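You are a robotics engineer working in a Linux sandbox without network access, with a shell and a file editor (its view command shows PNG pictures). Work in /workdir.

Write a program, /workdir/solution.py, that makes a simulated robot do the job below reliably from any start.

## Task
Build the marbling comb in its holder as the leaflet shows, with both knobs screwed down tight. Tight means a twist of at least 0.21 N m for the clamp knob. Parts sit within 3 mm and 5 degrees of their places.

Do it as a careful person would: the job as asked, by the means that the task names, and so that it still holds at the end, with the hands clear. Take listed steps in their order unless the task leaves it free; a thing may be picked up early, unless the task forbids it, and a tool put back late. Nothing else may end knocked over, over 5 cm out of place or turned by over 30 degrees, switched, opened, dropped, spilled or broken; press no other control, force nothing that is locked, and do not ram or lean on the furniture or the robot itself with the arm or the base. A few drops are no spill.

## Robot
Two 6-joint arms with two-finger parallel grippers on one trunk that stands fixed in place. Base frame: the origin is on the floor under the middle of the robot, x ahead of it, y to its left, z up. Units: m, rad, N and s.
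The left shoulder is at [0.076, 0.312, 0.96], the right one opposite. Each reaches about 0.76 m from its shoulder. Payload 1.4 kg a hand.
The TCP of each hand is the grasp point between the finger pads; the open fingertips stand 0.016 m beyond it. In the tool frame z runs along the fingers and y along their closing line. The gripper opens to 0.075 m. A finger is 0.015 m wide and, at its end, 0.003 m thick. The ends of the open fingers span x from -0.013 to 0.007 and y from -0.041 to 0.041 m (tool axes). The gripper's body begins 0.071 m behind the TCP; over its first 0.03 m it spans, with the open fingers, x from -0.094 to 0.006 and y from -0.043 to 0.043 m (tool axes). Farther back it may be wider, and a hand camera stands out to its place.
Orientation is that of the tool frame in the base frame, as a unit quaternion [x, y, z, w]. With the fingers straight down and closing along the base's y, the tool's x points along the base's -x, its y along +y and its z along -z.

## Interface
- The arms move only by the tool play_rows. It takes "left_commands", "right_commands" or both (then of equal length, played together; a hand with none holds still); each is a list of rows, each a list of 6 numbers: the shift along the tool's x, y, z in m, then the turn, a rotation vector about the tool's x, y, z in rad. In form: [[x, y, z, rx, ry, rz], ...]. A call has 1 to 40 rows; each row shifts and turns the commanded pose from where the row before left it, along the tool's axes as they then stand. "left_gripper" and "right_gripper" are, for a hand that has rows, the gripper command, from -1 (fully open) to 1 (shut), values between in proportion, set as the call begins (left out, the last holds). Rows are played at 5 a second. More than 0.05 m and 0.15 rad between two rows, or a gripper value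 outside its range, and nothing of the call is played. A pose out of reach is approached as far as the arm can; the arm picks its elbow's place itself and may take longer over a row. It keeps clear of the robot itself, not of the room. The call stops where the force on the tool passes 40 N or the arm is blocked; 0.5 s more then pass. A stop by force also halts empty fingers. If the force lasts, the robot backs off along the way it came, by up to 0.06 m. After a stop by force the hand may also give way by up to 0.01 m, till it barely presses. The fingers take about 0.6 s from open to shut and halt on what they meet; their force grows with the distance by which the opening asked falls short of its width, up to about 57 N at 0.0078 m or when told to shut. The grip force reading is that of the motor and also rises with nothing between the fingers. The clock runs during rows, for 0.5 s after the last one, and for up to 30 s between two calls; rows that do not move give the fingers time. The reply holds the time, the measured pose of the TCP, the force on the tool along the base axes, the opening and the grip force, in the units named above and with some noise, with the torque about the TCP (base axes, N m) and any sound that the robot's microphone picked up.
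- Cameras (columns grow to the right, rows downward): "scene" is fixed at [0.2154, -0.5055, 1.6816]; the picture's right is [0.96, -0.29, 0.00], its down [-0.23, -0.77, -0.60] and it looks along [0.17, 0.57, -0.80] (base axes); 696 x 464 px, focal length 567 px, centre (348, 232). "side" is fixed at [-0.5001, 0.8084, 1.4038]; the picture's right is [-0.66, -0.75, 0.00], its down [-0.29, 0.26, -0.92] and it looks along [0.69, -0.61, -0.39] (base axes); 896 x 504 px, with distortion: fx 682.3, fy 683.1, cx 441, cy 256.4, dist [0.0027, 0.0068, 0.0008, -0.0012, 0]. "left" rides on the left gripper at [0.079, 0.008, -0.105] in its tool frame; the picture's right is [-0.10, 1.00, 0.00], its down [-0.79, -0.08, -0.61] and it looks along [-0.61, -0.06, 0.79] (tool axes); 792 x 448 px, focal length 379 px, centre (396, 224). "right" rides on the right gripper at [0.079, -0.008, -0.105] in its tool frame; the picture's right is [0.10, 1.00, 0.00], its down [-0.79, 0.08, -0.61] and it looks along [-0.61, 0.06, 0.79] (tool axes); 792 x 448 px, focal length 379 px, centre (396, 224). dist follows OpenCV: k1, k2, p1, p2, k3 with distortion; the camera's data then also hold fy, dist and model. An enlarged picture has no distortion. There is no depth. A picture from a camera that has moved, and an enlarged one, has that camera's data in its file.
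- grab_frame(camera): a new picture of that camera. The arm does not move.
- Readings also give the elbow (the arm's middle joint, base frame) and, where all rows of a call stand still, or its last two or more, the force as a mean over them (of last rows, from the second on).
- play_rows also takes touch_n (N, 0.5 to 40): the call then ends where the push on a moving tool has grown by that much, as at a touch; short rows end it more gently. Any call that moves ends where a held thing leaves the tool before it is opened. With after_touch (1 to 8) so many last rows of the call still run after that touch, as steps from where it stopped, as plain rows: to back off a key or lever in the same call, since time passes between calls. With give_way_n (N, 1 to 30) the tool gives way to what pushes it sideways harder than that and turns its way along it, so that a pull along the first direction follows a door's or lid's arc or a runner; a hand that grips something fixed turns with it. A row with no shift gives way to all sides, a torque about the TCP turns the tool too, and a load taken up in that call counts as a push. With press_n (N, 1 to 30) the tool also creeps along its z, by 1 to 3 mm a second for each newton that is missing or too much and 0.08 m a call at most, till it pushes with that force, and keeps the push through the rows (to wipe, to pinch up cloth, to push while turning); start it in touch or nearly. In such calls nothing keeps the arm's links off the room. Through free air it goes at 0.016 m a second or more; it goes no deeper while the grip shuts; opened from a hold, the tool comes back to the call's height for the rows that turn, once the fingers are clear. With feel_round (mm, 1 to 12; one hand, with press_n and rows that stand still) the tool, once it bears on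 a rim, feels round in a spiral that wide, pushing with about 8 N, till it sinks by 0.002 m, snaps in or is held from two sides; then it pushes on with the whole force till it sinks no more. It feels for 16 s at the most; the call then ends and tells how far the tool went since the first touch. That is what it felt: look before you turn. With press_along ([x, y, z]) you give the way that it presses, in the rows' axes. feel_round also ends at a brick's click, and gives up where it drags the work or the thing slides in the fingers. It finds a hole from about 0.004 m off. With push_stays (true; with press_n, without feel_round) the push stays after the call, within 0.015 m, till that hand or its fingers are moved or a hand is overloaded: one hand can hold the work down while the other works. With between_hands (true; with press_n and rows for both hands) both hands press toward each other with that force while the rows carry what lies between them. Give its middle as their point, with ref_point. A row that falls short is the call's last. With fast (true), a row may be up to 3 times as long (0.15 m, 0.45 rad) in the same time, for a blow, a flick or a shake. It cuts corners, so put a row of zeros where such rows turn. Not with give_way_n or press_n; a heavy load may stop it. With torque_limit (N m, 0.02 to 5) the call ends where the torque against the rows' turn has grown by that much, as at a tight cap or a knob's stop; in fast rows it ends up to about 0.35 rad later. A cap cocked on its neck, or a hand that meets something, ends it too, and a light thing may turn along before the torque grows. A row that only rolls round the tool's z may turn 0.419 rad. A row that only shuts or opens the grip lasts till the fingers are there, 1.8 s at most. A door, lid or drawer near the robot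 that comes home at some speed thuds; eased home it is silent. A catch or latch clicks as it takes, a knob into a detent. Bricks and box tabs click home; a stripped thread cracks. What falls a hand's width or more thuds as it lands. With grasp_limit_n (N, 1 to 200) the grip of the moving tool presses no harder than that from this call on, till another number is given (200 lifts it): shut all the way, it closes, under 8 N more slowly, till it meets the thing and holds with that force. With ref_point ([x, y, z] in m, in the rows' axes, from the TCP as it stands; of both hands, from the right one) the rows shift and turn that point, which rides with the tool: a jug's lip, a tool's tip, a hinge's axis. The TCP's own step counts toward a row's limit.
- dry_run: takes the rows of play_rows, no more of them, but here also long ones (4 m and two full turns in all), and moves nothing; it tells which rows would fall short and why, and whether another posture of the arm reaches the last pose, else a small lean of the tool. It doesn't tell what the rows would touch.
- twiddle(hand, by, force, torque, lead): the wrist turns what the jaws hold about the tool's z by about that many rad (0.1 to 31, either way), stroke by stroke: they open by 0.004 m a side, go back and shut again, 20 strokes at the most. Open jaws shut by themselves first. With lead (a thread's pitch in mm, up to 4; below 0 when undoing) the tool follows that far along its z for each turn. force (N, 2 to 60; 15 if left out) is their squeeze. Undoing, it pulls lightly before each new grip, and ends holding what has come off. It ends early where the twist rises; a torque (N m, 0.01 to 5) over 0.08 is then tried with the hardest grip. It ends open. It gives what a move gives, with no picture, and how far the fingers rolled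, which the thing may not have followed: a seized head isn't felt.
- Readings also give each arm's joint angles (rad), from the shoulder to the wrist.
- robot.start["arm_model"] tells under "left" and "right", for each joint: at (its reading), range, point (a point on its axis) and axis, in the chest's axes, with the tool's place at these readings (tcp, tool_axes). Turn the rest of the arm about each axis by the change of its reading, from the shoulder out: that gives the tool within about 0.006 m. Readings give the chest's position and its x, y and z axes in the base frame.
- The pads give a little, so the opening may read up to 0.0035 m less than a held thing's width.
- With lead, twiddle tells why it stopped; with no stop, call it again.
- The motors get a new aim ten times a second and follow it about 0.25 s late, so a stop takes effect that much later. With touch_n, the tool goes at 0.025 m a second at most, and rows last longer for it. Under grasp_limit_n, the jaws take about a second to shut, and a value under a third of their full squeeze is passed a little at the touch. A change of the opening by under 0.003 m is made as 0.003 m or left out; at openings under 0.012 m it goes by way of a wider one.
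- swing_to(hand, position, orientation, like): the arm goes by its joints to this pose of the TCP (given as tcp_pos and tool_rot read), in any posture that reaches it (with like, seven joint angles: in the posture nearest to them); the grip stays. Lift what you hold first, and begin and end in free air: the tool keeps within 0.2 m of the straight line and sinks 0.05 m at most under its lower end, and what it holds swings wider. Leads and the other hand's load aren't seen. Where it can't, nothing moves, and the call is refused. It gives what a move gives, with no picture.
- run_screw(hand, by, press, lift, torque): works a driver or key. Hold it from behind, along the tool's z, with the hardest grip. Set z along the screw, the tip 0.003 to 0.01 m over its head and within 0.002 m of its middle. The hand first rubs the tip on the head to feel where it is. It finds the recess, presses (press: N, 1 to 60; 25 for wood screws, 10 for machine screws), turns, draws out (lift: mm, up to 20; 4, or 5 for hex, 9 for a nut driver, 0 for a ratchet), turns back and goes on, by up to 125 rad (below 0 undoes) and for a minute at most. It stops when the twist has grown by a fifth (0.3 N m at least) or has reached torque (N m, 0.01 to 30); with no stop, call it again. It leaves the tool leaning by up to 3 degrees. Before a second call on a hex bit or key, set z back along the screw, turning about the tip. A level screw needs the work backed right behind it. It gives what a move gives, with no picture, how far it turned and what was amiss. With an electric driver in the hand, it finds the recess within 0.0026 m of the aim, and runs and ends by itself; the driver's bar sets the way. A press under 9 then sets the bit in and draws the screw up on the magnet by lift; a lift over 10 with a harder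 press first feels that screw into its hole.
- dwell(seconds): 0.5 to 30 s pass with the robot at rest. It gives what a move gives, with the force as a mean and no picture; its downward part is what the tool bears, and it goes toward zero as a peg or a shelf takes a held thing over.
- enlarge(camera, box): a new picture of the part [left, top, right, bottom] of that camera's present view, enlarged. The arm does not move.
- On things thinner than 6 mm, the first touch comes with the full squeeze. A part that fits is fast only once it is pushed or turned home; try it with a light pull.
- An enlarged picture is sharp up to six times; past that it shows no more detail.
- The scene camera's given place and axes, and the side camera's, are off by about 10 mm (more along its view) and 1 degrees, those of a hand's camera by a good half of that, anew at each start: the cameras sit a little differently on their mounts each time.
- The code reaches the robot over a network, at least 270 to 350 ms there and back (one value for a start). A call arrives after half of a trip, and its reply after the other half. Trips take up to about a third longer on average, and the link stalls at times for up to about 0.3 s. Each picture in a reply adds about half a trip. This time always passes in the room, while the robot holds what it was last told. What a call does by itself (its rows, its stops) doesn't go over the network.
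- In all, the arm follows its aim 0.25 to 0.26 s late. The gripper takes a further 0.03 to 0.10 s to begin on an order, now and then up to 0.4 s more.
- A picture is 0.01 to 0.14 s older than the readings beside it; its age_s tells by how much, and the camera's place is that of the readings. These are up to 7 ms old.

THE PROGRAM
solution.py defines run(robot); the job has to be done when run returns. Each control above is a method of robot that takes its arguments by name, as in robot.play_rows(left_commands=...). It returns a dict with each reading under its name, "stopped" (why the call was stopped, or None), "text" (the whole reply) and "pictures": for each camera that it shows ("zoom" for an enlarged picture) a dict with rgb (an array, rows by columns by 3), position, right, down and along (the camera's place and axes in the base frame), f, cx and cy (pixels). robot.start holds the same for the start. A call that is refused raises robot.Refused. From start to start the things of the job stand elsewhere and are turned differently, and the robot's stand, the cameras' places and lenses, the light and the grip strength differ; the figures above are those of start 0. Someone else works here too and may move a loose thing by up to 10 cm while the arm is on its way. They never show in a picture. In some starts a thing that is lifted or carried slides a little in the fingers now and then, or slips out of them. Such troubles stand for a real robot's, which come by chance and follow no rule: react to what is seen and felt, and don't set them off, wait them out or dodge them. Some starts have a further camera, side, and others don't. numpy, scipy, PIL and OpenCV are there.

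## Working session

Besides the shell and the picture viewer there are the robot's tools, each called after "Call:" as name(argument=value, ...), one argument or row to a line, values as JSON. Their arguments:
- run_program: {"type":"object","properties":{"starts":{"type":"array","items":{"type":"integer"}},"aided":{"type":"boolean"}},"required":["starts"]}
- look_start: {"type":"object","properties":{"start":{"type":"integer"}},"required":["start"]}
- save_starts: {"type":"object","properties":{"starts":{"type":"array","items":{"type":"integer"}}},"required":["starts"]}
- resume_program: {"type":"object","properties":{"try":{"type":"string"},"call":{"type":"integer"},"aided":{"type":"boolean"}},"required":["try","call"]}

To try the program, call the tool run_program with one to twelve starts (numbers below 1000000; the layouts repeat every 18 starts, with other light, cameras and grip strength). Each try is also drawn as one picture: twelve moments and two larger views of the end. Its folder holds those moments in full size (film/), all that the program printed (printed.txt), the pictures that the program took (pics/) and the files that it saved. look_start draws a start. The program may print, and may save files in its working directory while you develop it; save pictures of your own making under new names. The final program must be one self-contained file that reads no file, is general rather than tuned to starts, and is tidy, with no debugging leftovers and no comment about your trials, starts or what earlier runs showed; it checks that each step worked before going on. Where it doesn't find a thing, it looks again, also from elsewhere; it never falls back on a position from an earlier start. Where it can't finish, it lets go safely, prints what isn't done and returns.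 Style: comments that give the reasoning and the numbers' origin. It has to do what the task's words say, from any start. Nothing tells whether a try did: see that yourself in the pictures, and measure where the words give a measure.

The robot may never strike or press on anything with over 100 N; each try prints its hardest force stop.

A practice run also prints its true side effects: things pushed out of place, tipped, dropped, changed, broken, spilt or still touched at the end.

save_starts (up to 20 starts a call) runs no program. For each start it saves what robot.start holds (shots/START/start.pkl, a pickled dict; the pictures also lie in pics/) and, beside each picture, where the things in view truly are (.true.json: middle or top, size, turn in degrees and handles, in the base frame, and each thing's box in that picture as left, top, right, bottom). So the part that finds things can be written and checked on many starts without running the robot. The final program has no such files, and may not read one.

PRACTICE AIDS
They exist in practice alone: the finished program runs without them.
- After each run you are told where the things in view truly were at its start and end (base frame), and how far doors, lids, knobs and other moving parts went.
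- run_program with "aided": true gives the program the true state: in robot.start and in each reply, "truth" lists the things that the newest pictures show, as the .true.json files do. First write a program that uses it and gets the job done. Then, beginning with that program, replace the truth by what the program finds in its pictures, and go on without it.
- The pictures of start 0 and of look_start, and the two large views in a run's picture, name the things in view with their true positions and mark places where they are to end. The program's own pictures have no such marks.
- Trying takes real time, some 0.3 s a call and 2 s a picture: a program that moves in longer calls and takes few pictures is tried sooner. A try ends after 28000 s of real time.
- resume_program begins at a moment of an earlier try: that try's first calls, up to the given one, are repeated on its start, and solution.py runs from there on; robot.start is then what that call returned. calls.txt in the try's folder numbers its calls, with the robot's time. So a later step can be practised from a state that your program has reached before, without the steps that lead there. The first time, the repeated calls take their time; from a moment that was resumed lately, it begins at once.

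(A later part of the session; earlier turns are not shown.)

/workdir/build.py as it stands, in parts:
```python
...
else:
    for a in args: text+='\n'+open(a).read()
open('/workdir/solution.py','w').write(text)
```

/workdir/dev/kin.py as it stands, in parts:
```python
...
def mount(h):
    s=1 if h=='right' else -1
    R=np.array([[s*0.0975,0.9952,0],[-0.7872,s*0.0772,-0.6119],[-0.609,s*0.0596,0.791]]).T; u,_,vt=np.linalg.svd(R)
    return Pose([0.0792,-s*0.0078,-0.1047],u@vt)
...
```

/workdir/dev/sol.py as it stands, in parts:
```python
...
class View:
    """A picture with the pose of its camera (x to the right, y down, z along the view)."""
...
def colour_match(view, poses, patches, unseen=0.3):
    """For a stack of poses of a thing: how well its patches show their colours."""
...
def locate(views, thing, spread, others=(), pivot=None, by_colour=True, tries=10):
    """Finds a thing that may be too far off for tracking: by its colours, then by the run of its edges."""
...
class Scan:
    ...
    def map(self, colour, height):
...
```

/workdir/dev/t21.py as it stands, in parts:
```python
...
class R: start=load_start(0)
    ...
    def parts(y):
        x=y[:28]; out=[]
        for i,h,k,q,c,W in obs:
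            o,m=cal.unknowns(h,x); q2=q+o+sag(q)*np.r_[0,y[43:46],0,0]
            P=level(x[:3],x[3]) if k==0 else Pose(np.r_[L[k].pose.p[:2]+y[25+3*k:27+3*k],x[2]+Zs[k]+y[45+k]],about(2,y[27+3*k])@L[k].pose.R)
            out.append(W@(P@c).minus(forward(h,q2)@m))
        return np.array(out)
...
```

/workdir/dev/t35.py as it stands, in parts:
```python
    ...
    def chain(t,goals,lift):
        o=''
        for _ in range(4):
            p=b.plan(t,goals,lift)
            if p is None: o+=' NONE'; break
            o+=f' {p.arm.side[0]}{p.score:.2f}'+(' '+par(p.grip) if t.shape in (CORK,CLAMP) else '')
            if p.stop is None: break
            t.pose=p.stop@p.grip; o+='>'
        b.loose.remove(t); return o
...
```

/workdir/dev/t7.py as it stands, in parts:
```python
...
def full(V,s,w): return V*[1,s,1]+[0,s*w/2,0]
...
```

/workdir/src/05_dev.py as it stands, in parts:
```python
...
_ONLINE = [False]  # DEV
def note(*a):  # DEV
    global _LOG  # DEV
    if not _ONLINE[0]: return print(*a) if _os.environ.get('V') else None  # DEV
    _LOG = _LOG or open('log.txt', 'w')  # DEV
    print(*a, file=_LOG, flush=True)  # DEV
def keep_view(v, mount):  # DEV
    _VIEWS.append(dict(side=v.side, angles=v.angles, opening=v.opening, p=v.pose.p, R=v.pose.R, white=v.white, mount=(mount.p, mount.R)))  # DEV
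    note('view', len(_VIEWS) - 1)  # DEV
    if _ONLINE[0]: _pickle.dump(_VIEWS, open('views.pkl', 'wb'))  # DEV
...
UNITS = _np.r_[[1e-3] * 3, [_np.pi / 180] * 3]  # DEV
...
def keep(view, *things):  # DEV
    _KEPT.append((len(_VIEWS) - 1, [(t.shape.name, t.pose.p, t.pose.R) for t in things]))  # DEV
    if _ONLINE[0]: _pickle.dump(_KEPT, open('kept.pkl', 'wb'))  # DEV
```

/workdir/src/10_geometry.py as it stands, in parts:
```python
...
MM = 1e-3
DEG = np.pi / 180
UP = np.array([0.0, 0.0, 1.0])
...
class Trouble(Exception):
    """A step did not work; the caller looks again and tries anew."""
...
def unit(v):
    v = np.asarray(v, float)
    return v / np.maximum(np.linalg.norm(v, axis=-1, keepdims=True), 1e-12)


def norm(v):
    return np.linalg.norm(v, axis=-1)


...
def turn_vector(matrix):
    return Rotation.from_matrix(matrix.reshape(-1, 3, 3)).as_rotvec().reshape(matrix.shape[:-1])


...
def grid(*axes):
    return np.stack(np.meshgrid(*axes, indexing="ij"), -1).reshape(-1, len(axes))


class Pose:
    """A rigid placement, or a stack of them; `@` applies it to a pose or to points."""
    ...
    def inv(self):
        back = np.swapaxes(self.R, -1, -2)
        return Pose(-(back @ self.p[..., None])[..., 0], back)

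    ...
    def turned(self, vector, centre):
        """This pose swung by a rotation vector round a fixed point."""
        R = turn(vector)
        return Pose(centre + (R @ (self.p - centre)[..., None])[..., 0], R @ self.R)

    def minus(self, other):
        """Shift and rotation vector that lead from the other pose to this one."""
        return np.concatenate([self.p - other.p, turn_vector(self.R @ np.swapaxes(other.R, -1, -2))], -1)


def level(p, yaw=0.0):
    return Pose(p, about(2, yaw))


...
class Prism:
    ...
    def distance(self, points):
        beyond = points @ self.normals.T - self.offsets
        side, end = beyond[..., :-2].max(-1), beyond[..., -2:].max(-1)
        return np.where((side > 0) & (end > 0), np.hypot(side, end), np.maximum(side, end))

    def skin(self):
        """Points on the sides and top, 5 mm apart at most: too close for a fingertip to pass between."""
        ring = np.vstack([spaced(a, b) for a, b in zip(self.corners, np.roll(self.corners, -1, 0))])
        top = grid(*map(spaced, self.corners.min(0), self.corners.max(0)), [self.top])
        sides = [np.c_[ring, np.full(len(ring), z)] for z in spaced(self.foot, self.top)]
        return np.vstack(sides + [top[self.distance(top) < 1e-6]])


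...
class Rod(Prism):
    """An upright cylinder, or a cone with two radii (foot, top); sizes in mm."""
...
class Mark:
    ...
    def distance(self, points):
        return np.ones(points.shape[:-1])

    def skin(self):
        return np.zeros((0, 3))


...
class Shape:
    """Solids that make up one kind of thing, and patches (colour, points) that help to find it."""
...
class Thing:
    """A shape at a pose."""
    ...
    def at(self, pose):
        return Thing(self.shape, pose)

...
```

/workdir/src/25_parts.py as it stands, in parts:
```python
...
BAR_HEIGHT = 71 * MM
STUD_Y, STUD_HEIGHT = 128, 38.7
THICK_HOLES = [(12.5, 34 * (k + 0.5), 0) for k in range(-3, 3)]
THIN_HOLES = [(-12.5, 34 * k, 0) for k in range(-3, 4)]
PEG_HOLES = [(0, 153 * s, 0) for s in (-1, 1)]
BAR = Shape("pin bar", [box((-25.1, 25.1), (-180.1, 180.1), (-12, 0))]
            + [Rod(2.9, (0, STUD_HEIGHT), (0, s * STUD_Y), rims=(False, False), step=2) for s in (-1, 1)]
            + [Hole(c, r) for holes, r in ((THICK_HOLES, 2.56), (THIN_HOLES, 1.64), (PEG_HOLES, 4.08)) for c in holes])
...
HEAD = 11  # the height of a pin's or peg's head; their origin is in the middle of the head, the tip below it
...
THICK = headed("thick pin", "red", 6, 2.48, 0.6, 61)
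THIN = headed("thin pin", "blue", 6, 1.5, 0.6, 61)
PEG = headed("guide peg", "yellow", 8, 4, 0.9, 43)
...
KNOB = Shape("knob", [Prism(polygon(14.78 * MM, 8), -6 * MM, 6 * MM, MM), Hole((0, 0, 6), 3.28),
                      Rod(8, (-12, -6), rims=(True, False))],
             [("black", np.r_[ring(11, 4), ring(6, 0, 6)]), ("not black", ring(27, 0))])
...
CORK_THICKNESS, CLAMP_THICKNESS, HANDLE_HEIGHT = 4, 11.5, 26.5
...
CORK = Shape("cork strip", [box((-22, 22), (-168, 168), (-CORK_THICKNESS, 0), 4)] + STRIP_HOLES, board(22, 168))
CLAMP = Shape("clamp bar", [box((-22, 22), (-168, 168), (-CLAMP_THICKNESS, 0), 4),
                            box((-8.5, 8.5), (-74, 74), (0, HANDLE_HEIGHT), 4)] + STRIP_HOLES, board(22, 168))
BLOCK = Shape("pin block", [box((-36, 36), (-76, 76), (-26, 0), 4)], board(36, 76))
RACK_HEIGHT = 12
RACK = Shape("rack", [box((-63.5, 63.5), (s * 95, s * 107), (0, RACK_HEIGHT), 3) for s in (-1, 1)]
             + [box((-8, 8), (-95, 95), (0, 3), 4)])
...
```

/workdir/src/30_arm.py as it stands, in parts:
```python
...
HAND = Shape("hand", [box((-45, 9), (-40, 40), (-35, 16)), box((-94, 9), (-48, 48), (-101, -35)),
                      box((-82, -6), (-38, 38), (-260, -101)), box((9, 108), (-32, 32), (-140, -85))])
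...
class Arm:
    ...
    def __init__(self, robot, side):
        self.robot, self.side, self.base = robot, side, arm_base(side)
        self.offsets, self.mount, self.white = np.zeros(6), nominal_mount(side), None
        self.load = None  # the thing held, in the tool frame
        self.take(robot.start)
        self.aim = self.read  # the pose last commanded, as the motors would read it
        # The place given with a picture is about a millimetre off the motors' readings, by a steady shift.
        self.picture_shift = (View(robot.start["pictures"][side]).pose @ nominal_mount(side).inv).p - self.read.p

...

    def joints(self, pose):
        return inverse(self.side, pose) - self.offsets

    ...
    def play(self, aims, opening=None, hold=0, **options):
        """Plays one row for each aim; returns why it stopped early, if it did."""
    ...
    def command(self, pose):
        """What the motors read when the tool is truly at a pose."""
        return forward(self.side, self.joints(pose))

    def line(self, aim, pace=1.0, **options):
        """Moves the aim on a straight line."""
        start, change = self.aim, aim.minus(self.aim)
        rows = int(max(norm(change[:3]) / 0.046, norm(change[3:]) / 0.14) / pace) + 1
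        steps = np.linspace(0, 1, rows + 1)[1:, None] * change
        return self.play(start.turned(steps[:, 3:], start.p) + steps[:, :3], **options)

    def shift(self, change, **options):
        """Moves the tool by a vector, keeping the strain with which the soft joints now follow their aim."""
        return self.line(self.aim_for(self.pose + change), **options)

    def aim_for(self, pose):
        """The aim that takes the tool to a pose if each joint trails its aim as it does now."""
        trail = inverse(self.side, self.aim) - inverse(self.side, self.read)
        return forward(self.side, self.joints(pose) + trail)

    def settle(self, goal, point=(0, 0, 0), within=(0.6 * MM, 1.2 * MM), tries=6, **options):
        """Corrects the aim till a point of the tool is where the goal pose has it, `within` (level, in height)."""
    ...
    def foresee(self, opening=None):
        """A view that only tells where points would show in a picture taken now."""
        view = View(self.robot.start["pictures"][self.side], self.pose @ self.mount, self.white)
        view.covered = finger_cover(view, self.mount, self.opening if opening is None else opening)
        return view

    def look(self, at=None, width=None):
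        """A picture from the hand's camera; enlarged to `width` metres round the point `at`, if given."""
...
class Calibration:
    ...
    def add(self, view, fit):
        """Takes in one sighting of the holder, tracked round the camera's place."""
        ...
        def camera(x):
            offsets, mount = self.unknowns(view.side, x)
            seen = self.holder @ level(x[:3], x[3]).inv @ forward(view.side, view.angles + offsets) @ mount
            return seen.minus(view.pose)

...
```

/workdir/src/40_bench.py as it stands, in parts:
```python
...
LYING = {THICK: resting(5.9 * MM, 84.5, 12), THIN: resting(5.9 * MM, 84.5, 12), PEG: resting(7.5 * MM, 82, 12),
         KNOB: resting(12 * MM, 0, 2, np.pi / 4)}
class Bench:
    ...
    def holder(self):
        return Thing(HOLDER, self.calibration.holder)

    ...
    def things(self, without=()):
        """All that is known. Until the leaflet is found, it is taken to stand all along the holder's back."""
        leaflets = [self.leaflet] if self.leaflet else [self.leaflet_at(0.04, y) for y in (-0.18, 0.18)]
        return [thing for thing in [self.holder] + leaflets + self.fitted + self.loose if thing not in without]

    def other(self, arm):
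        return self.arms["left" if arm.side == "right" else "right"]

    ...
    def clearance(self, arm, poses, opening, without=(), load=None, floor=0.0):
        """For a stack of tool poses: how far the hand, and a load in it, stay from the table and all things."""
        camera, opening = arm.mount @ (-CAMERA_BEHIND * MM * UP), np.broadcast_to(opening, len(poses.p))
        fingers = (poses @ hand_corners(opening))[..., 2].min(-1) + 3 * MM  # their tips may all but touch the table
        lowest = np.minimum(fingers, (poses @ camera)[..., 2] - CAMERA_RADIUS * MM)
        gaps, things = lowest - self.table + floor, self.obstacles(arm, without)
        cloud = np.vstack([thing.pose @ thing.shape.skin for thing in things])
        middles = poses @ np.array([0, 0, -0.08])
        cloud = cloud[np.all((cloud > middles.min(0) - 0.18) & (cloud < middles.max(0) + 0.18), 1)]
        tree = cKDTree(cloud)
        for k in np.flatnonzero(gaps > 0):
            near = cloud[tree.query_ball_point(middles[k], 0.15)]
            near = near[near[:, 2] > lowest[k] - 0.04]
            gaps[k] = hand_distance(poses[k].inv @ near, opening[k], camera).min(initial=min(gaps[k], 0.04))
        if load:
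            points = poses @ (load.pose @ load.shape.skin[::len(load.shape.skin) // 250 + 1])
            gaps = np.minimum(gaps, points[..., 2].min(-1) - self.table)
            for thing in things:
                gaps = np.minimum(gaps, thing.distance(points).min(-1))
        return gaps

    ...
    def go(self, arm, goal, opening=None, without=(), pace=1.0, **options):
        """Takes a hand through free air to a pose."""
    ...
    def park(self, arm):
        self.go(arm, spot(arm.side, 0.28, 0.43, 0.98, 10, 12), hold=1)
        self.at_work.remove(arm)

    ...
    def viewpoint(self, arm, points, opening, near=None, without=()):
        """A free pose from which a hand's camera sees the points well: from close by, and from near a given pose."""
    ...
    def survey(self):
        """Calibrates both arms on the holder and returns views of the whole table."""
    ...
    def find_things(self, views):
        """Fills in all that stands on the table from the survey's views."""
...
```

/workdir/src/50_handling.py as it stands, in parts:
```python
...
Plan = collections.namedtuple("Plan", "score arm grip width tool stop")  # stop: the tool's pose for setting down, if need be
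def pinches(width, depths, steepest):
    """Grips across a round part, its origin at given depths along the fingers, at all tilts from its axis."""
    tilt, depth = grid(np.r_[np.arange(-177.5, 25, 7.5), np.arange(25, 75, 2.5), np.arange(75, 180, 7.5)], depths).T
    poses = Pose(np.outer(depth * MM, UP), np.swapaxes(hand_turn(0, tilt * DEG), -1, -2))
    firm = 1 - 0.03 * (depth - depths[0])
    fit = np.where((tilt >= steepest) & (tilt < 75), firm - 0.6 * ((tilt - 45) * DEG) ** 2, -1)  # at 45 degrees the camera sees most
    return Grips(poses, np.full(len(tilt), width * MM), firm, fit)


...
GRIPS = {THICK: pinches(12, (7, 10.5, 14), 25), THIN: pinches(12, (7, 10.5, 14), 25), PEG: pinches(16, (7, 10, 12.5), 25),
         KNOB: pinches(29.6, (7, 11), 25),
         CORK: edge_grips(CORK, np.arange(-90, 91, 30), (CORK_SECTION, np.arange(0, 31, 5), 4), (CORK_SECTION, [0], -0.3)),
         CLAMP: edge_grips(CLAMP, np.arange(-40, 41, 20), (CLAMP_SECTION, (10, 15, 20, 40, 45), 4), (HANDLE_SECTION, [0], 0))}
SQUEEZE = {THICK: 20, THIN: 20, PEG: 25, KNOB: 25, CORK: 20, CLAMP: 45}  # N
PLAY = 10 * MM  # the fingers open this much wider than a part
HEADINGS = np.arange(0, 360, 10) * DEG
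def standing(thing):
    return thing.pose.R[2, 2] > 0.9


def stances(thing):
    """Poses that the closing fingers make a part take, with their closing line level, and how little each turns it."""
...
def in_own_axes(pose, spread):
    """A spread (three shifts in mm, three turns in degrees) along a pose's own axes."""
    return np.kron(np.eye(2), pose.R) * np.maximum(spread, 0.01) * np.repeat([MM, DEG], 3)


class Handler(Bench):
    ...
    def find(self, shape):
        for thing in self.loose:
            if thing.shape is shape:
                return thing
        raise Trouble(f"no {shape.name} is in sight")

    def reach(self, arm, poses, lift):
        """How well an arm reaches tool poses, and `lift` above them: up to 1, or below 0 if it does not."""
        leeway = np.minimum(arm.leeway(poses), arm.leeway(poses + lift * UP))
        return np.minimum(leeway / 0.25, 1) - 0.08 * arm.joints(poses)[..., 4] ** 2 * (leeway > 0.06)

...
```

```bash
cd /workdir && python - <<'EOF'
p='/workdir/src/50_handling.py'; s=open(p).read()
old=s[s.index("    def reach(self"):]
new='''    # ------------------------------------------------------------ planning; scores run from 0 (impossible) to 1

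    def reach(self, arm, poses, lift):
        """How well an arm reaches tool poses, and `lift` above them."""
        leeway = np.minimum(arm.leeway(poses), arm.leeway(poses + lift * UP))
        return np.clip(leeway / 0.25, 0, 1) * (1 - 0.08 * arm.joints(poses)[..., 4] ** 2)

    def room(self, arm, poses, openings, lift, without=()):
        """How much room a hand has to come down to tool poses from `lift` above."""
        score = np.ones(len(poses.p))
        for height in sorted({0, lift / 3, lift}):
            good = score > 0
            if good.any():
                gaps = self.clearance(arm, poses[good] + height * UP, openings[good], without)
                score[good] = np.clip((gaps - MM) / (3.5 * MM), 0, score[good])
        return score

    def rate(self, arm, grips, poses, worth, openings, lift, without=()):
        """For each grip on a part that may be at any of the poses: the best score, times `worth`, and its tool pose."""
        tools = poses[None] @ grips.inv[:, None]
        bound, rows = self.reach(arm, tools, lift) * worth, np.arange(len(grips.p))
        score, choice = np.zeros(len(rows)), np.zeros(len(rows), int)
        for column in np.argsort(-bound).T:  # room is slow to reckon, so only where it can matter
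            due = np.flatnonzero(bound[rows, column] > score + 0.02)
            if len(due):
                found = bound[due, column[due]] * self.room(arm, tools[due, column[due]], openings[due], lift, without)
                better = due[found > score[due]]
                score[better], choice[better] = found[found > score[due]], column[better]
        return score, tools[rows, choice]

    def stops(self, thing):
        """Where a part can be set down to be taken anew: for each place, the poses that are alike to the fingers."""
        if thing.shape is CORK:  # a strip needs room under its edges
            return self.find(CLAMP).pose @ Pose([[(0, 0, (HANDLE_HEIGHT + CORK_THICKNESS) * MM)]])
        if thing.shape is CLAMP:
            return self.find(RACK).pose @ Pose([[(x * MM, 0, (RACK_HEIGHT + CLAMP_THICKNESS) * MM)] for x in (-38, 0, 38)])
        # The table reaches 0.288 m in front of the pin bar and 0.52 m to each side of its middle.
        spots = self.holder.pose @ grid(np.arange(-0.24, 0.01, 0.015), np.arange(-0.45, 0.46, 0.015), [0.008 - BAR_HEIGHT])
        others, chosen = self.things([thing]), []
        free = np.min([other.distance(spots) for other in others], 0).clip(0, 0.055)
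        free -= 0.03 * np.min([norm(spots - arm.base) for arm in self.arms.values()], 0)
        while len(chosen) < 14 and free.max() > 0.008:
            chosen.append(spots[free.argmax()] * [1, 1, 0] + self.table * UP)
            free[norm(spots - spots[free.argmax()]) < 0.07] = 0
        if thing.shape is KNOB:  # raised on an empty block, it can be taken by a flatter hand
            chosen += [block.pose @ (-40 * MM * np.sign(block.pose.R[0, 1]) * np.eye(3)[1]) for block in self.loose if block.shape is BLOCK]
        rests = [poses[worth == 1] for poses, worth in (stances(thing.at(rest)) for rest in LYING[thing.shape])]
        poses = Pose([rest.p + at for at in chosen for rest in rests], [rest.R for _ in chosen for rest in rests])
        points = poses[:, 0] @ thing.shape.skin[::10] + 0.011 * UP
        return poses[np.min([other.distance(points).min(-1) for other in others], 0) > 0.01]

    def plan(self, thing, goals, lift, stops=3):
        """How to take a part so that, with as few stops as can be, a hand brings it to one of the goal poses."""
        grips, arms = GRIPS[thing.shape], list(self.arms.values())
        openings, (poses, worth) = grips.width + PLAY, stances(thing)
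        onward = np.array([self.rate(arm, grips.poses, goals, grips.fit[:, None], openings - 2 * MM, lift, [thing])[0] for arm in arms])
        best, via, table = None, None, None
        for count in range(stops + 1):
            takes = [self.rate(arm, grips.poses, poses, worth * value[:, None], openings, 0.04, [thing]) for arm, value in zip(arms, onward)]
            scores = np.array([score for score, _ in takes])
            a, g = np.unravel_index(scores.argmax(), scores.shape)
            if scores[a, g] > (1.25 * best.score if best else 0):
                best = Plan(scores[a, g], arms[a], grips.poses[g], grips.width[g], takes[a][1][g], via and via[a][g])
            if count == stops or best and best.score > 0.4:
                return best
            if table is None:  # how well each arm, with each grip, sets the part down at each stop or takes it there
                places = self.stops(thing)
                tools = places[None] @ grips.poses.inv[:, None, None]
                table = np.array([self.reach(arm, tools, 0.04) for arm in arms])
                table[table < 0.3] = 0
                for arm, score in zip(arms, table):
                    due = np.nonzero(score)
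                    score[due] *= self.room(arm, tools[due], openings[due[0]], 0, [thing])
            there = (table * onward[..., None, None]).max((0, 1, 3)) * (1 - 0.2 * norm(places.p[:, 0] - thing.pose.p))
            both = (np.sqrt(table) * there[:, None]).reshape(onward.shape + (-1,))
            onward = both.max(-1) * grips.firm
            via = [tools[(np.arange(len(choice)),) + np.unravel_index(choice, table.shape[2:])] for choice in both.argmax(-1)]

    # ------------------------------------------------------------ doing

    def inspect(self, arm, thing, near=None, opening=0.0):
        """Finds a part anew in a picture from close by."""
        shape, pose, others = thing.shape, thing.pose, self.things([thing])
        strip = shape in (CORK, CLAMP)
        points = pose @ (shape.skin[::len(shape.skin) // 30] if strip else shape.patches[0][1])
        self.go(arm, self.viewpoint(arm, points, opening, near, [thing]), opening, hold=2)
        view = arm.look(pose.p - 0.01 * pose.R[:, 2], 0.42 if strip else 0.13)
        if strip:  # on the rack, on the table or between the two
            guesses, spread = [pose + z * MM * UP for z in (0, -6, 6)], [3, 3, 2, 0.7, 0.7, 0.7]
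        elif shape is KNOB:
            guesses, spread = [pose @ level((0, 0, 0), a * DEG) for a in (0, 22.5)], [2, 2, 0.7, 0.3, 0.3, 6]
        elif standing(thing):
            guesses, spread = [pose], [2, 2, 0.7, 1.5, 1.5, 0]
        else:  # from afar the head is found more surely than the way that the shaft points
            guesses, spread = [pose.turned(a * DEG * UP, pose.p) for a in (0, 45, -45, 90, -90, 135, -135, 180)], [0.7, 2, 2, 9, 1, 0]
        best = None
        for guess in guesses:
            fit = locate([view], thing.at(guess), in_own_axes(guess, spread), others, tries=5)
            best = max(best or fit, fit, key=lambda fit: fit.score)
            if best.share > 0.88 and shape is not KNOB:
                break
        colour = colour_match(view, best.pose, shape.patches[:1], unseen=0.6)
        note("inspect", shape.name, round(best.share, 2), best.count, round(colour, 2), (best.pose.minus(pose) / UNITS).round(1), "z", round((best.pose.p[2] - self.table) / MM, 1))  # DEV
        keep(view, thing.at(best.pose))  # DEV
        if best.share < 0.6 or colour < 0.25:
            raise Trouble(f"a {shape.name} is not where it was")
        thing.pose = best.pose

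    def descend(self, arm, pose, opening=None, without=()):
        """Comes down to a tool pose from above and settles the fingertips there."""
        self.go(arm, pose + 0.025 * UP, opening, without, hold=1)
        arm.line(arm.aim_for(pose + 2 * MM * UP), pace=0.3, hold=2)
        arm.settle(pose, 0.01 * UP, (0.9 * MM, 0.9 * MM), 5)

    def take(self, thing, plan):
        arm = plan.arm
        self.descend(arm, plan.tool, plan.width + PLAY)
        arm.play([], 0.0, hold=3, grasp_limit_n=SQUEEZE[thing.shape])
        note("took", thing.shape.name, round(plan.width / MM, 1), round(arm.opening / MM, 1))  # DEV
        if abs(arm.opening - plan.width + 1.2 * MM) > 3 * MM:
            raise Trouble(f"the fingers missed a {thing.shape.name}")
        self.loose.remove(thing)
        arm.load, arm.width = thing.at(plan.grip), arm.opening
        arm.shift(0.04 * UP, pace=0.3)
        arm.check_load()

    def let_go(self, arm, rise=0.03):
        """Opens the fingers and draws them away. Returns the part, where the hand left it."""
        thing = arm.held()
        arm.play([], arm.width + PLAY, hold=3)
        arm.load = None
        arm.shift(rise * UP, pace=0.4, hold=1)
        return thing

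    def set_down(self, arm, tool):
        rest = tool @ arm.load.pose
        self.descend(arm, tool + 0.5 * MM * UP)
        arm.check_load()
        self.loose.append(self.let_go(arm).at(rest))
        return self.loose[-1]

    def fetch(self, thing, goals, lift):
        """Gets a part into a hand, with a grip that suits one of the goal poses. Returns the arm."""
        for _ in range(5):
            plan = self.plan(thing, goals, lift)
            nearest = min(self.arms.values(), key=lambda arm: norm(thing.pose.p - arm.base))
            self.inspect(plan.arm, thing, plan.tool, plan.width + PLAY) if plan else self.inspect(nearest, thing)
            plan = self.plan(thing, goals, lift)
            if plan is None:
                raise Trouble(f"a {thing.shape.name} is out of reach")
            note("PLAN", thing.shape.name, plan.arm.side, round(plan.score, 2), plan.grip.p / MM, (turn_vector(plan.grip.R) / DEG).round(), plan.stop and plan.stop.p)  # DEV
            self.take(thing, plan)
            if plan.stop is None:
                return plan.arm
            thing = self.set_down(plan.arm, plan.stop)
        raise Trouble(f"a {thing.shape.name} does not stay as it is set down")
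'''
s=s.replace(old,new)
s=s.replace("firm - 0.6 * ((tilt - 45) * DEG) ** 2, -1)","firm - 0.6 * ((tilt - 45) * DEG) ** 2, 0)")
open(p,'w').write(s)

p='/workdir/src/30_arm.py'; s=open(p).read()
s=s.replace('''        self.load = None  # the thing held, in the tool frame
''','''        self.load, self.width = None, 0.0  # the thing held, in the tool frame, and the opening that it gave
        self.lens = robot.start["pictures"][side]
''')
s=s.replace('(View(robot.start["pictures"][side]).pose @','(View(self.lens).pose @').replace('View(self.robot.start["pictures"][self.side], self.pose','View(self.lens, self.pose')
s=s.replace('''    def joints(self, pose):''','''    def check_load(self):
        if self.opening < self.width - 4 * MM:
            name, self.load = self.load.shape.name, None
            raise Trouble(f"a {name} has slipped out of the fingers")

    def joints(self, pose):''')
open(p,'w').write(s)
p='/workdir/src/40_bench.py'; s=open(p).read()
s=s.replace('''        cloud = cloud[np.all((cloud > middles.min(0) - 0.18) & (cloud < middles.max(0) + 0.18), 1)]''','''        cloud = cloud[np.all((cloud > middles.min(0, initial=9) - 0.16) & (cloud < middles.max(0, initial=-9) + 0.16), 1)]''')
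open(p,'w').write(s)
EOF
cat > src/60_building.py <<'EOF'


# ---------------------------------------------------------------- building the comb

RELEASE = 11 * MM  # a pin or peg is let go this far above its seat, where the fingers are well clear of the bar


def seat(hole, height=0.0):
    """Where the middle of a head is, in the bar's frame, when it is `height` short of resting on a hole."""
    return np.array(hole) * MM + (HEAD / 2 * MM + height) * UP


class Builder(Handler):
    """Fits the parts. The soft joints make each small move half a millimetre wrong, so all fits end by touch."""

    def best_tool(self, arm, goals, lift):
        """The best of the goal poses for the part in a hand."""
        score, tools = self.rate(arm, arm.load.pose[None], goals, 1.0, np.array([arm.width + PLAY]), lift)
        if score[0] == 0:
            raise Trouble(f"a {arm.load.shape.name} sits badly in the fingers")
        return tools[0] @ arm.load.pose

    def sight_bar(self, views, bar, point, others):
        """The pin bar's pose as the views show it round a point, with the heads that sit in it."""
        heads = [Rod(t.shape.head / MM, (0, HEAD - 0.8), (self.holder.pose.inv @ t.pose.p)[:2] / MM, step=1.5)
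                 for t in self.fitted if t.shape in (THICK, THIN, PEG)]
        strips = [t.at(bar @ self.holder.pose.inv @ t.pose) for t in self.fitted if t.shape in (CORK, CLAMP)]
        comb = Thing(Shape("comb", BAR.solids + heads), bar)
        fit = locate(views, comb, [1.2 * MM] * 3 + [0.2 * DEG] * 3, others + strips, point, tries=5)
        note("bar", round(fit.share, 2), fit.count, ((fit.pose @ (bar.inv @ point) - point) / MM).round(1), (fit.pose.minus(bar)[3:] / DEG).round(1))  # DEV
        for view in views:  # DEV
            keep(view, *others, Thing(BAR, fit.pose))  # DEV
        return fit.pose if fit.share > 0.65 else bar

    # ------------------------------------------------------------ pins and pegs

    def sight_pin(self, arm, bar, spread):
        """Measures the held pin and the bar under it in one picture. Returns the bar's pose."""
        arm.check_load()
        tip = arm.load.shape.tip
        view = arm.look(arm.held().pose @ (0.6 * tip), 0.15)
        held = arm.held()
        fit = locate([view], held, spread * in_own_axes(held.pose, [1.3, 0.8, 1.3, 0.8, 2.5, 0]), by_colour=False)
        note("in hand", round(fit.share, 2), fit.count, (turn_vector((held.pose.inv @ fit.pose).R) / DEG).round(1), "tip", ((held.pose.inv @ fit.pose @ tip - tip) / MM).round(1))  # DEV
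        if fit.share < 0.78 and spread < 3:  # it may have slid in the fingers
            return self.sight_pin(arm, bar, 2 * spread)
        if fit.share < 0.7:
            keep(view, held.at(fit.pose))  # DEV
            raise Trouble(f"a {held.shape.name} is not in the hand as it should be")
        arm.load.pose, held.pose = arm.pose.inv @ fit.pose, fit.pose
        return self.sight_bar([view], bar, held.pose @ tip, [held])

    def insert(self, pin, hole):
        """Sets a pin or peg into a hole of the bar."""
        bar, length = self.holder.pose, norm(pin.shape.tip) - HEAD / 2 * MM
        goals = level(bar @ seat(hole, RELEASE), HEADINGS)
        arm = self.fetch(pin, goals, length - 5 * MM)
        pin, heading = arm.load, self.best_tool(arm, goals, length - 5 * MM).yaw

        def tool(height):  # with the tip that far over the hole
            return bar @ level(seat(hole, length + height), heading - bar.yaw) @ pin.pose.inv

        def tip():
            return bar.inv @ arm.held().pose @ pin.shape.tip - np.array(hole) * MM

        self.go(arm, tool(8 * MM), hold=2)
        for attempt in range(5):
            bar = self.sight_pin(arm, bar, 1)
            for _ in range(3):
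                arm.settle(tool(2.5 * MM), pin.pose @ pin.shape.tip, (0.5 * MM, 1.5 * MM), 5)
                bar = self.sight_pin(arm, bar, 0.7)
                note("off", (tip() / MM).round(1))  # DEV
                if norm(tip()[:2]) < 0.7 * MM:
                    break
            arm.line(arm.aim_for(tool(-8 * MM)), pace=0.07, hold=1)
            note("in", (tip() / MM).round(1))  # DEV
            for _ in range(3):
                if tip()[2] < -4.5 * MM:
                    break
                # The tip stands on the bar, which tells its range from the camera. Draw it across the hole.
                bar = self.sight_pin(arm, bar, 1)
                sight = bar.inv @ (arm.pose @ arm.mount.p) - np.array(hole) * MM - tip()
                miss = tip() - sight * np.clip(tip()[2] / sight[2], -0.02, 0.02)
                arm.line(arm.aim + bar.R @ (-(miss + 1.5 * MM * unit(miss)) * [1, 1, 0]), pace=0.02, hold=2)
                note("drawn", (miss / MM).round(1), (tip() / MM).round(1))  # DEV
            if tip()[2] < -4.5 * MM:
                break
            arm.line(arm.command(tool(7 * MM)), pace=0.2, hold=2)
        else:
            raise Trouble(f"a {pin.shape.name} does not enter its hole")
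        arm.line(arm.aim_for(tool(RELEASE - length)), pace=0.15, hold=1)
        note("down", (tip() / MM).round(1))  # DEV
        self.let_go(arm, 0.025)
        placed = pin.at(bar @ Pose(seat(hole)))
        self.fitted.append(placed.at(self.holder.pose @ Pose(seat(hole))))
        view = arm.look(placed.pose.p, 0.1)
        fit = locate([view], placed, [0.7 * MM, 0.7 * MM, 3 * MM, 0.5 * DEG, 0.5 * DEG, 1e-4], self.things(self.fitted[-1:]), tries=3)
        note("seated", round(fit.share, 2), fit.count, (fit.pose.minus(placed.pose) / UNITS).round(1))  # DEV
        keep(view, placed.at(fit.pose))  # DEV

    # ------------------------------------------------------------ strips

    def sight_strip(self, arm, bar, spread):
        """Measures the held strip and the bar under it with the other hand's camera. Returns the bar's pose."""
        arm.check_load()
        helper, studs = self.other(arm), bar @ STUD_TOPS
        views = [helper.look(stud - 0.015 * UP, 0.17) for stud in studs]
        held, hand = arm.held(), Thing(HAND, arm.pose)
        fit = locate(views, held, spread * in_own_axes(held.pose, [1, 2, 1, 0.6, 2, 0.3]), [hand], by_colour=False, tries=6)
        note("in hand", round(fit.share, 2), fit.count, ((held.pose.inv @ fit.pose).minus(Pose()) / UNITS).round(1))  # DEV
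        if fit.share > 0.6:
            arm.load.pose, held.pose = arm.pose.inv @ fit.pose, fit.pose
        return self.sight_bar(views, bar, bar @ STUD_TOPS[int(helper.side == "left")], [held, hand])

    def lay(self, strip, thickness, rest):
        """Lays a strip over the studs, so that its top comes `rest` above the bar."""
        bar, top = self.holder.pose, (STUD_HEIGHT + thickness) * MM
        arm = self.fetch(strip, (bar + (top - 6 * MM) * UP)[None], 0.015)
        helper, strip = self.other(arm), arm.load

        def tool(height):  # with the underside that far over the studs
            return bar @ Pose((top + height) * UP) @ strip.pose.inv

        def holes():
            return bar.inv @ arm.held().pose @ (STUD_TOPS * [1, 1, 0] - thickness * MM * UP) - STUD_TOPS

        self.go(arm, tool(10 * MM), pace=0.6, hold=2)
        self.at_work.add(helper)
        stud = STUD_TOPS[int(helper.side == "left")]
        points = bar @ (stud + grid((-23, 23), (-35, 0, 35), [15]) * MM)
        self.go(helper, self.viewpoint(helper, points, 0.0), 0.0, hold=2)
        checkpoint(self, "over" + strip.shape.name[:4])  # DEV
        for attempt in range(6):
            bar = self.sight_strip(arm, bar, 1.5)
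            for _ in range(3):
                arm.settle(tool(3 * MM), strip.pose.p, (0.5 * MM, 1.5 * MM), 4)
                bar = self.sight_strip(arm, bar, 0.7)
                note("off", (holes() / MM).round(1).tolist())  # DEV
                if norm(holes()[:, :2]).max() < 0.8 * MM:
                    break
            arm.line(arm.aim_for(tool(-6 * MM)), pace=0.07, hold=1)
            note("in", (holes() / MM).round(1).tolist(), arm.force)  # DEV
            bar = self.sight_strip(arm, bar, 1)
            note("seen", (holes() / MM).round(1).tolist())  # DEV
            for _ in range(2):
                if holes()[:, 2].max() < -3 * MM:
                    break
                angles = np.arange(1, 40) * np.pi / 4
                arm.play([arm.aim + 3.5 * MM * np.sin(a / 10) * np.array([np.cos(a), np.sin(a), 0]) for a in angles], hold=1)
                bar = self.sight_strip(arm, bar, 1)
                note("scrubbed", (holes() / MM).round(1).tolist(), arm.force)  # DEV
            if holes()[:, 2].max() < -3 * MM:
                break
            arm.line(arm.command(tool(8 * MM)), pace=0.2, hold=2)
        else:
            raise Trouble(f"the {strip.shape.name} does not go over the studs")
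        arm.play([], arm.width + 0.016, hold=4)
        arm.load = None
        arm.line(arm.aim @ Pose(-0.04 * UP), pace=0.4, hold=1)
        self.fitted.append(strip.at(self.holder.pose + rest * MM * UP))
        view = helper.look(bar @ stud, 0.25)
        fit = locate([view], self.fitted[-1], [MM, MM, 3 * MM, 0.5 * DEG, 2 * DEG, 0.2 * DEG], by_colour=False, tries=3)
        note("laid", round(fit.share, 2), fit.count, (fit.pose.minus(self.fitted[-1].pose) / UNITS).round(1))  # DEV
        keep(view, strip.at(fit.pose))  # DEV
        self.park(helper)
EOF
python - <<'EOF'
p='/workdir/src/25_parts.py'; s=open(p).read()
s=s.replace("THICK_HOLES = [","STUD_TOPS = grid([0], (-STUD_Y, STUD_Y), [STUD_HEIGHT]) * MM\nTHICK_HOLES = [",1)
open(p,'w').write(s)
p='/workdir/src/05_dev.py'; s=open(p).read()
s=s.replace("_KEPT.append((len(_VIEWS) - 1,","_KEPT.append((view.number,").replace("    note('view', len(_VIEWS) - 1)  # DEV","    v.number = len(_VIEWS) - 1; note('view', v.number)  # DEV")
s+='''class Counting:  # DEV
    def __init__(s, robot): s.robot, s.start, s.Refused, s.calls = robot, robot.start, robot.Refused, 0  # DEV
    def __getattr__(s, name):  # DEV
        def call(**k):  # DEV
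            s.calls += 1; s.last = getattr(s.robot, name)(**k); return s.last  # DEV
        return call  # DEV
def checkpoint(b, name):  # DEV
    P = lambda T: (_np.array(T.p), _np.array(T.R)); T = lambda t: t and (t.shape.name, P(t.pose))  # DEV
    calls = getattr(b.arms['left'].robot, 'calls', 0); note('CHECKPOINT', name, calls)  # DEV
    arms = {h: dict(offsets=a.offsets, white=a.white, width=a.width, picture_shift=a.picture_shift, mount=P(a.mount), aim=P(a.aim), load=T(a.load), lens={k: v for k, v in a.lens.items() if k != 'rgb'}) for h, a in b.arms.items()}  # DEV
    if _ONLINE[0]: _pickle.dump(dict(calls=calls, arms=arms, holder=P(b.holder.pose), loose=list(map(T, b.loose)), fitted=list(map(T, b.fitted)), leaflet=T(b.leaflet), at_work=[a.side for a in b.at_work]), open(f'state_{name}.pkl', 'wb'))  # DEV
def restore(kind, robot, d):  # DEV
    S = {x.name: x for x in list(globals().values()) if isinstance(x, Shape)}; T = lambda t: t and Thing(S[t[0]], Pose(*t[1]))  # DEV
    robot.start = dict(robot.dwell(seconds=0.5), pictures={h: dict(a['lens'], rgb=_np.full((448, 792, 3), 128, _np.uint8)) for h, a in d['arms'].items()})  # DEV
    b = kind(robot); robot.calls += d['calls']  # DEV
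    for h, a in d['arms'].items(): vars(b.arms[h]).update(a, mount=Pose(*a['mount']), aim=Pose(*a['aim']), load=T(a['load']), lens=robot.start['pictures'][h])  # DEV
    b.calibration.holder, b.loose, b.fitted, b.leaflet, b.at_work = Pose(*d['holder']), list(map(T, d['loose'])), list(map(T, d['fitted'])), T(d['leaflet']), {b.arms[h] for h in d['at_work']}  # DEV
    return b  # DEV
'''
open(p,'w').write(s)
p='/workdir/build.py'; s=open(p).read()
s=s.replace("    for a in args: text+='\\n'+open(a).read()","""    import base64,pickle
    for a in args:
        if a.endswith('.pkl'): text+=f'\\nSTATE=_pickle.loads(__import__("base64").b64decode({base64.b64encode(open(a,"rb").read())!r}))\\n'; print('resume at call',pickle.load(open(a,'rb'))['calls'])
        else: text+='\\n'+open(a).read()""")
open(p,'w').write(s)
EOF
cat > dev/e10.py <<'EOF'
def run(robot):
    _ONLINE[0]=True
    b=Builder(Counting(robot)); views=b.survey(); b.find_things(views); checkpoint(b,'survey')
    try:
        for peg,hole in zip(sorted([t for t in b.loose if t.shape is PEG],key=lambda t:t.pose.p[1]),PEG_HOLES): b.insert(peg,hole)
        checkpoint(b,'pegs')
        b.lay(b.find(CORK),4,15); checkpoint(b,'cork')
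        b.lay(b.find(CLAMP),11.5,26.5); checkpoint(b,'clamp')
    except Trouble as t:
        print(t); note('TROUBLE',t)
EOF
python build.py dev/e10.py; cd dev; sed -i 's/^        for _ in range(4):$/        for _ in range(4):/' t35.py; export OMP_NUM_THREADS=1; python t35.py 4 7 12 > o1.txt 2>&1 & python t35.py 15 10 3 > o2.txt 2>&1; wait; cat o1.txt o2.txt
```

```text
4 |P r0.81 |P l0.74 |co r0.31 y-90 lean0 tilt20> r0.92 y0 lean15 tilt20 |cl r0.96 y0 lean15 tilt20 |K r0.87 |K l0.87 4s
7 |P l0.54 |P l0.81 |co l0.83 y30 lean0 tilt-0> l0.86 y-0 lean20 tilt-20 |cl l0.95 y-0 lean45 tilt-10 |K r0.87 |K l0.99 3s
12 |P r0.76 |P l0.66> l0.81 |co r0.22 y-2 lean0 tilt30> r0.25 y-90 lean30 tilt20 |cl r0.96 y0 lean45 tilt10 |K r0.99 |K l0.66> l0.79 5s
15 |P r0.81 |P l0.77 |co r0.61 y-2 lean0 tilt30> r0.69 y-60 lean25 tilt20 |cl l0.96 y-0 lean45 tilt-10 |K r0.99 |K l0.91 2s
10 |P r0.65> r0.81 |P l0.67> l0.81 |co r0.08 y-62 lean0 tilt30c> r0.20 y-92 lean30 tilt30 |cl r0.97 y0 lean45 tilt10 |K NONE |K l0.71 7s
3 |P r0.74> r0.81 |P l0.62> l0.81 |co l0.70 y0 lean0 tilt-0> l0.71 y62 lean20 tilt-30 |cl l0.95 y-0 lean45 tilt-10 |K r0.91 |K NONE 6s
```

Call:
run_program(
  starts=[7,15,3,4],
)

```text
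start 7: the program ran to its end; ended at 245 s after 115 calls; force stops 0; side effects: comb handle is still touched; picture: runs/017_start7/film.png
truly, at the start (base frame, m): thin pin middle [0.344, 0.284, 0.774], turned 94.0 degrees; thick pin middle [0.347, 0.244, 0.774], turned 94.0 degrees; thin pin middle [0.384, 0.286, 0.774], turned 94.0 degrees; guide peg middle [0.563, 0.323, 0.746], turned -158.0 degrees; thick pin middle [0.425, 0.29, 0.774], turned 94.0 degrees; thin pin middle [0.427, 0.249, 0.774], turned 94.0 degrees; thick pin middle [0.464, 0.291, 0.774], turned 94.0 degrees; thin pin middle [0.466, 0.251, 0.774], turned 94.0 degrees; thick pin middle [0.437, -0.191, 0.774], turned 77.0 degrees; thin pin middle [0.429, -0.23, 0.774], turned 77.0 degrees; guide peg middle [0.305, 0.035, 0.746], turned 137.0 degrees; thick pin middle [0.467, -0.241, 0.774], turned 77.0 degrees; thin pin middle [0.516, -0.208, 0.774], turned 77.0 degrees; thick pin middle [0.506, -0.249, 0.774], turned 77.0 degrees; thin pin middle [0.556, -0.218, 0.774], turned 77.0 degrees; cork strip middle [0.461, 0.017, 0.754], turned -95.0 degrees
truly, at the end (base frame, m): thin pin middle [0.344, 0.284, 0.774], turned 94.0 degrees; thick pin middle [0.347, 0.244, 0.774], turned 94.0 degrees; thin pin middle [0.384, 0.286, 0.774], turned 94.0 degrees; guide peg middle [0.574, 0.182, 0.802], turned 74.0 degrees; thick pin middle [0.425, 0.29, 0.774], turned 94.0 degrees; thin pin middle [0.427, 0.249, 0.774], turned 94.0 degrees; thick pin middle [0.464, 0.291, 0.774], turned 94.0 degrees; thin pin middle [0.466, 0.251, 0.774], turned 94.0 degrees; thick pin middle [0.437, -0.191, 0.774], turned 77.0 degrees; thin pin middle [0.429, -0.23, 0.774], turned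 77.0 degrees; guide peg middle [0.575, -0.124, 0.802], turned 71.0 degrees; thick pin middle [0.467, -0.241, 0.774], turned 77.0 degrees; thin pin middle [0.516, -0.208, 0.774], turned 77.0 degrees; thick pin middle [0.506, -0.249, 0.774], turned 77.0 degrees; thin pin middle [0.556, -0.218, 0.774], turned 77.0 degrees; cork strip middle [0.338, 0.035, 0.742], turned -96.0 degrees
the fingers missed a cork strip

start 15: the program ran to its end; ended at 153 s after 70 calls; force stops 0; side effects: comb guide1 is still touched; picture: runs/017_start15/film.png
truly, at the start (base frame, m): thin pin middle [0.452, 0.241, 0.774], turned 90.0 degrees; thick pin middle [0.452, 0.201, 0.774], turned 90.0 degrees; thin pin middle [0.492, 0.241, 0.774], turned 90.0 degrees; guide peg middle [0.368, 0.074, 0.746], turned 157.0 degrees; thick pin middle [0.533, 0.242, 0.774], turned 90.0 degrees; thin pin middle [0.532, 0.201, 0.774], turned 90.0 degrees; thick pin middle [0.572, 0.241, 0.774], turned 90.0 degrees; thin pin middle [0.572, 0.201, 0.774], turned 90.0 degrees; thick pin middle [0.471, -0.301, 0.774], turned 98.0 degrees; thin pin middle [0.478, -0.34, 0.774], turned 98.0 degrees; guide peg middle [0.391, -0.245, 0.746], turned -14.0 degrees; thick pin middle [0.517, -0.336, 0.774], turned 98.0 degrees; thin pin middle [0.552, -0.289, 0.774], turned 98.0 degrees; thick pin middle [0.557, -0.331, 0.774], turned 98.0 degrees; thin pin middle [0.592, -0.285, 0.774], turned 98.0 degrees; cork strip middle [0.505, 0.001, 0.754], turned -91.0 degrees
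truly, at the end (base frame, m): thin pin middle [0.452, 0.241, 0.774], turned 90.0 degrees; thick pin middle [0.452, 0.201, 0.774], turned 90.0 degrees; thin pin middle [0.492, 0.241, 0.774], turned 90.0 degrees; guide peg middle [0.368, 0.074, 0.746], turned 157.0 degrees; thick pin middle [0.533, 0.242, 0.774], turned 90.0 degrees; thin pin middle [0.532, 0.201, 0.774], turned 90.0 degrees; thick pin middle [0.572, 0.241, 0.774], turned 90.0 degrees; thin pin middle [0.572, 0.201, 0.774], turned 90.0 degrees; thick pin middle [0.471, -0.301, 0.774], turned 98.0 degrees; thin pin middle [0.478, -0.34, 0.774], turned 98.0 degrees; guide peg middle [0.628, -0.173, 0.83], turned 109.0 degrees; thick pin middle [0.517, -0.336, 0.774], turned 98.0 degrees; thin pin middle [0.552, -0.289, 0.774], turned 98.0 degrees; thick pin middle [0.557, -0.331, 0.774], turned 98.0 degrees; thin pin middle [0.592, -0.285, 0.774], turned 98.0 degrees; cork strip middle [0.505, 0.001, 0.754], turned -91.0 degrees
a guide peg is not in the hand as it should be

start 3: the program ran to its end; ended at 293 s after 136 calls; force stops 0; side effects: comb cork is still touched; comb handle is still touched; picture: runs/017_start3/film.png
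truly, at the start (base frame, m): thin pin middle [0.406, 0.364, 0.774], turned 91.0 degrees; thick pin middle [0.406, 0.324, 0.774], turned 91.0 degrees; thin pin middle [0.446, 0.365, 0.774], turned 91.0 degrees; guide peg middle [0.56, 0.07, 0.746], turned -96.0 degrees; thick pin middle [0.487, 0.366, 0.774], turned 91.0 degrees; thin pin middle [0.486, 0.325, 0.774], turned 91.0 degrees; thick pin middle [0.526, 0.366, 0.774], turned 91.0 degrees; thin pin middle [0.526, 0.326, 0.774], turned 91.0 degrees; thick pin middle [0.437, -0.203, 0.774], turned 93.0 degrees; thin pin middle [0.44, -0.242, 0.774], turned 93.0 degrees; guide peg middle [0.446, -0.292, 0.746], turned -109.0 degrees; thick pin middle [0.48, -0.242, 0.774], turned 93.0 degrees; thin pin middle [0.518, -0.198, 0.774], turned 93.0 degrees; thick pin middle [0.52, -0.24, 0.774], turned 93.0 degrees; thin pin middle [0.558, -0.196, 0.774], turned 93.0 degrees; cork strip middle [0.483, 0.071, 0.754], turned -87.0 degrees
truly, at the end (base frame, m): thin pin middle [0.406, 0.364, 0.774], turned 91.0 degrees; thick pin middle [0.406, 0.324, 0.774], turned 91.0 degrees; thin pin middle [0.446, 0.365, 0.774], turned 91.0 degrees; guide peg middle [0.625, 0.183, 0.802], turned 72.0 degrees; thick pin middle [0.487, 0.366, 0.774], turned 91.0 degrees; thin pin middle [0.486, 0.325, 0.774], turned 91.0 degrees; thick pin middle [0.526, 0.366, 0.774], turned 91.0 degrees; thin pin middle [0.526, 0.326, 0.774], turned 91.0 degrees; thick pin middle [0.437, -0.203, 0.774], turned 93.0 degrees; thin pin middle [0.44, -0.242, 0.774], turned 93.0 degrees; guide peg middle [0.624, -0.123, 0.802], turned 103.0 degrees; thick pin middle [0.48, -0.242, 0.774], turned 93.0 degrees; thin pin middle [0.518, -0.198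, 0.774], turned 93.0 degrees; thick pin middle [0.52, -0.24, 0.774], turned 93.0 degrees; thin pin middle [0.558, -0.196, 0.774], turned 93.0 degrees; cork strip middle [0.403, 0.07, 0.786], turned -88.0 degrees
the fingers missed a cork strip

start 4: the program ran to its end; ended at 225 s after 104 calls; force stops 1, the hardest at 43 N; side effects: comb cork is still touched; picture: runs/017_start4/film.png
truly, at the start (base frame, m): thin pin middle [0.501, 0.266, 0.774], turned 96.0 degrees; thick pin middle [0.505, 0.227, 0.774], turned 96.0 degrees; thin pin middle [0.54, 0.271, 0.774], turned 96.0 degrees; guide peg middle [0.335, 0.051, 0.746], turned 38.0 degrees; thick pin middle [0.581, 0.276, 0.774], turned 96.0 degrees; thin pin middle [0.584, 0.235, 0.774], turned 96.0 degrees; thick pin middle [0.62, 0.279, 0.774], turned 96.0 degrees; thin pin middle [0.624, 0.239, 0.774], turned 96.0 degrees; thick pin middle [0.403, -0.316, 0.774], turned 97.0 degrees; thin pin middle [0.41, -0.355, 0.774], turned 97.0 degrees; guide peg middle [0.353, -0.226, 0.746], turned 105.0 degrees; thick pin middle [0.449, -0.351, 0.774], turned 97.0 degrees; thin pin middle [0.484, -0.305, 0.774], turned 97.0 degrees; thick pin middle [0.489, -0.346, 0.774], turned 97.0 degrees; thin pin middle [0.524, -0.3, 0.774], turned 97.0 degrees; cork strip middle [0.485, -0.042, 0.754], turned -91.0 degrees
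truly, at the end (base frame, m): thin pin middle [0.501, 0.266, 0.774], turned 96.0 degrees; thick pin middle [0.505, 0.227, 0.774], turned 96.0 degrees; thin pin middle [0.54, 0.271, 0.774], turned 96.0 degrees; guide peg middle [0.574, 0.083, 0.802], turned 38.0 degrees; thick pin middle [0.581, 0.276, 0.774], turned 96.0 degrees; thin pin middle [0.584, 0.235, 0.774], turned 96.0 degrees; thick pin middle [0.62, 0.279, 0.774], turned 96.0 degrees; thin pin middle [0.624, 0.239, 0.774], turned 96.0 degrees; thick pin middle [0.403, -0.316, 0.774], turned 97.0 degrees; thin pin middle [0.41, -0.355, 0.774], turned 97.0 degrees; guide peg middle [0.575, -0.223, 0.802], turned 58.0 degrees; thick pin middle [0.449, -0.351, 0.774], turned 97.0 degrees; thin pin middle [0.484, -0.305, 0.774], turned 97.0 degrees; thick pin middle [0.489, -0.346, 0.774], turned 97.0 degrees; thin pin middle [0.524, -0.3, 0.774], turned 97.0 degrees; cork strip middle [0.492, -0.041, 0.754], turned -91.0 degrees
the fingers missed a cork strip
```

```bash
cd /workdir && cat > dev/lg.sh <<'EOF'
#!/bin/bash
# lg.sh RUN START [from-pattern]: the telling lines of a log
sed -n "/${3:-CHECKPOINT survey}/,\$p" /workdir/runs/$1_start$2/log.txt | grep -v -E "^(play|settle|look|view|candidate|sight|mount)" | cut -c1-${W:-130} | tr -s ' '
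EOF
chmod +x dev/lg.sh; for s in 7 15; do echo == $s; dev/lg.sh 017 $s | grep -v -E "^(bar|in hand)" | head -70; done
```

```text
== 7
CHECKPOINT survey 41
inspect guide peg 0.94 238 0.56 [-0.3 -0.3 0.4 0.2 -0.4 1.2] z 7.3
PLAN guide peg left 0.64 [ 0. 0. 12.5] [ -0. -107. -0.] None
took guide peg 16.0 15.0
off [-1. -1.1 1.5]
off [-0.7 -0.2 2.5]
off [0.5 0.2 3.3]
in [ 0.4 -1.2 -6.5]
down [ -0.5 -0.4 -20.6]
seated 0.87 178 [ 3.4 -0.9 1.3 -0. -1.9 -0. ]
inspect guide peg 0.9 263 0.57 [-0.5 -2.1 1.6 1.2 0.7 -1.2] z 7.6
PLAN guide peg left 0.81 [ 0. 0. 12.5] [ -0. -132. -0.] None
took guide peg 16.0 15.0
off [-0.8 -0.3 1.6]
off [-0.1 -0.2 2.5]
in [-0.1 1.1 -6.2]
down [ -1.1 -1.7 -21.2]
seated 0.93 207 [-0.1 0.1 0.1 -0. -0. 0. ]
CHECKPOINT pegs 92
inspect cork strip 0.89 280 0.77 [ 3.2 -6.7 -2. -0.9 -2.2 -0.2] z 11.8
PLAN cork strip left 0.84 [1.6108 0. 7.4215] [-122. -122. 11.] [0.376 0.0203 0.8006]
took cork strip 44.0 43.6
inspect cork strip 0.96 253 0.84 [ 1.2 5.2 3.5 -0.4 1.1 -0.1] z 55.8
PLAN cork strip left 0.86 [2.0584 0.684 4.4706] [-111. -104. 0.] None
took cork strip 42.7 20.2
TROUBLE the fingers missed a cork strip
== 15
CHECKPOINT survey 41
inspect guide peg 0.9 262 0.52 [-1.8 -0.1 -0.3 -0.3 -0.1 -1. ] z 6.9
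PLAN guide peg right 0.8 [ 0. 0. 12.5] [ -0. -125. -0.] None
took guide peg 16.0 14.9
off [-1.5 -0. 0.6]
off [-0.3 1.3 1.9]
off [-0.1 0.8 2.1]
in [ 0.1 0.2 -3.9]
drawn [-3. -1. -2.5] [ 3.3 0.7 -3.9]
drawn [-0.7 -0.6 -2.8] [ 3.8 0.2 -3.3]
TROUBLE a guide peg is not in the hand as it should be
```

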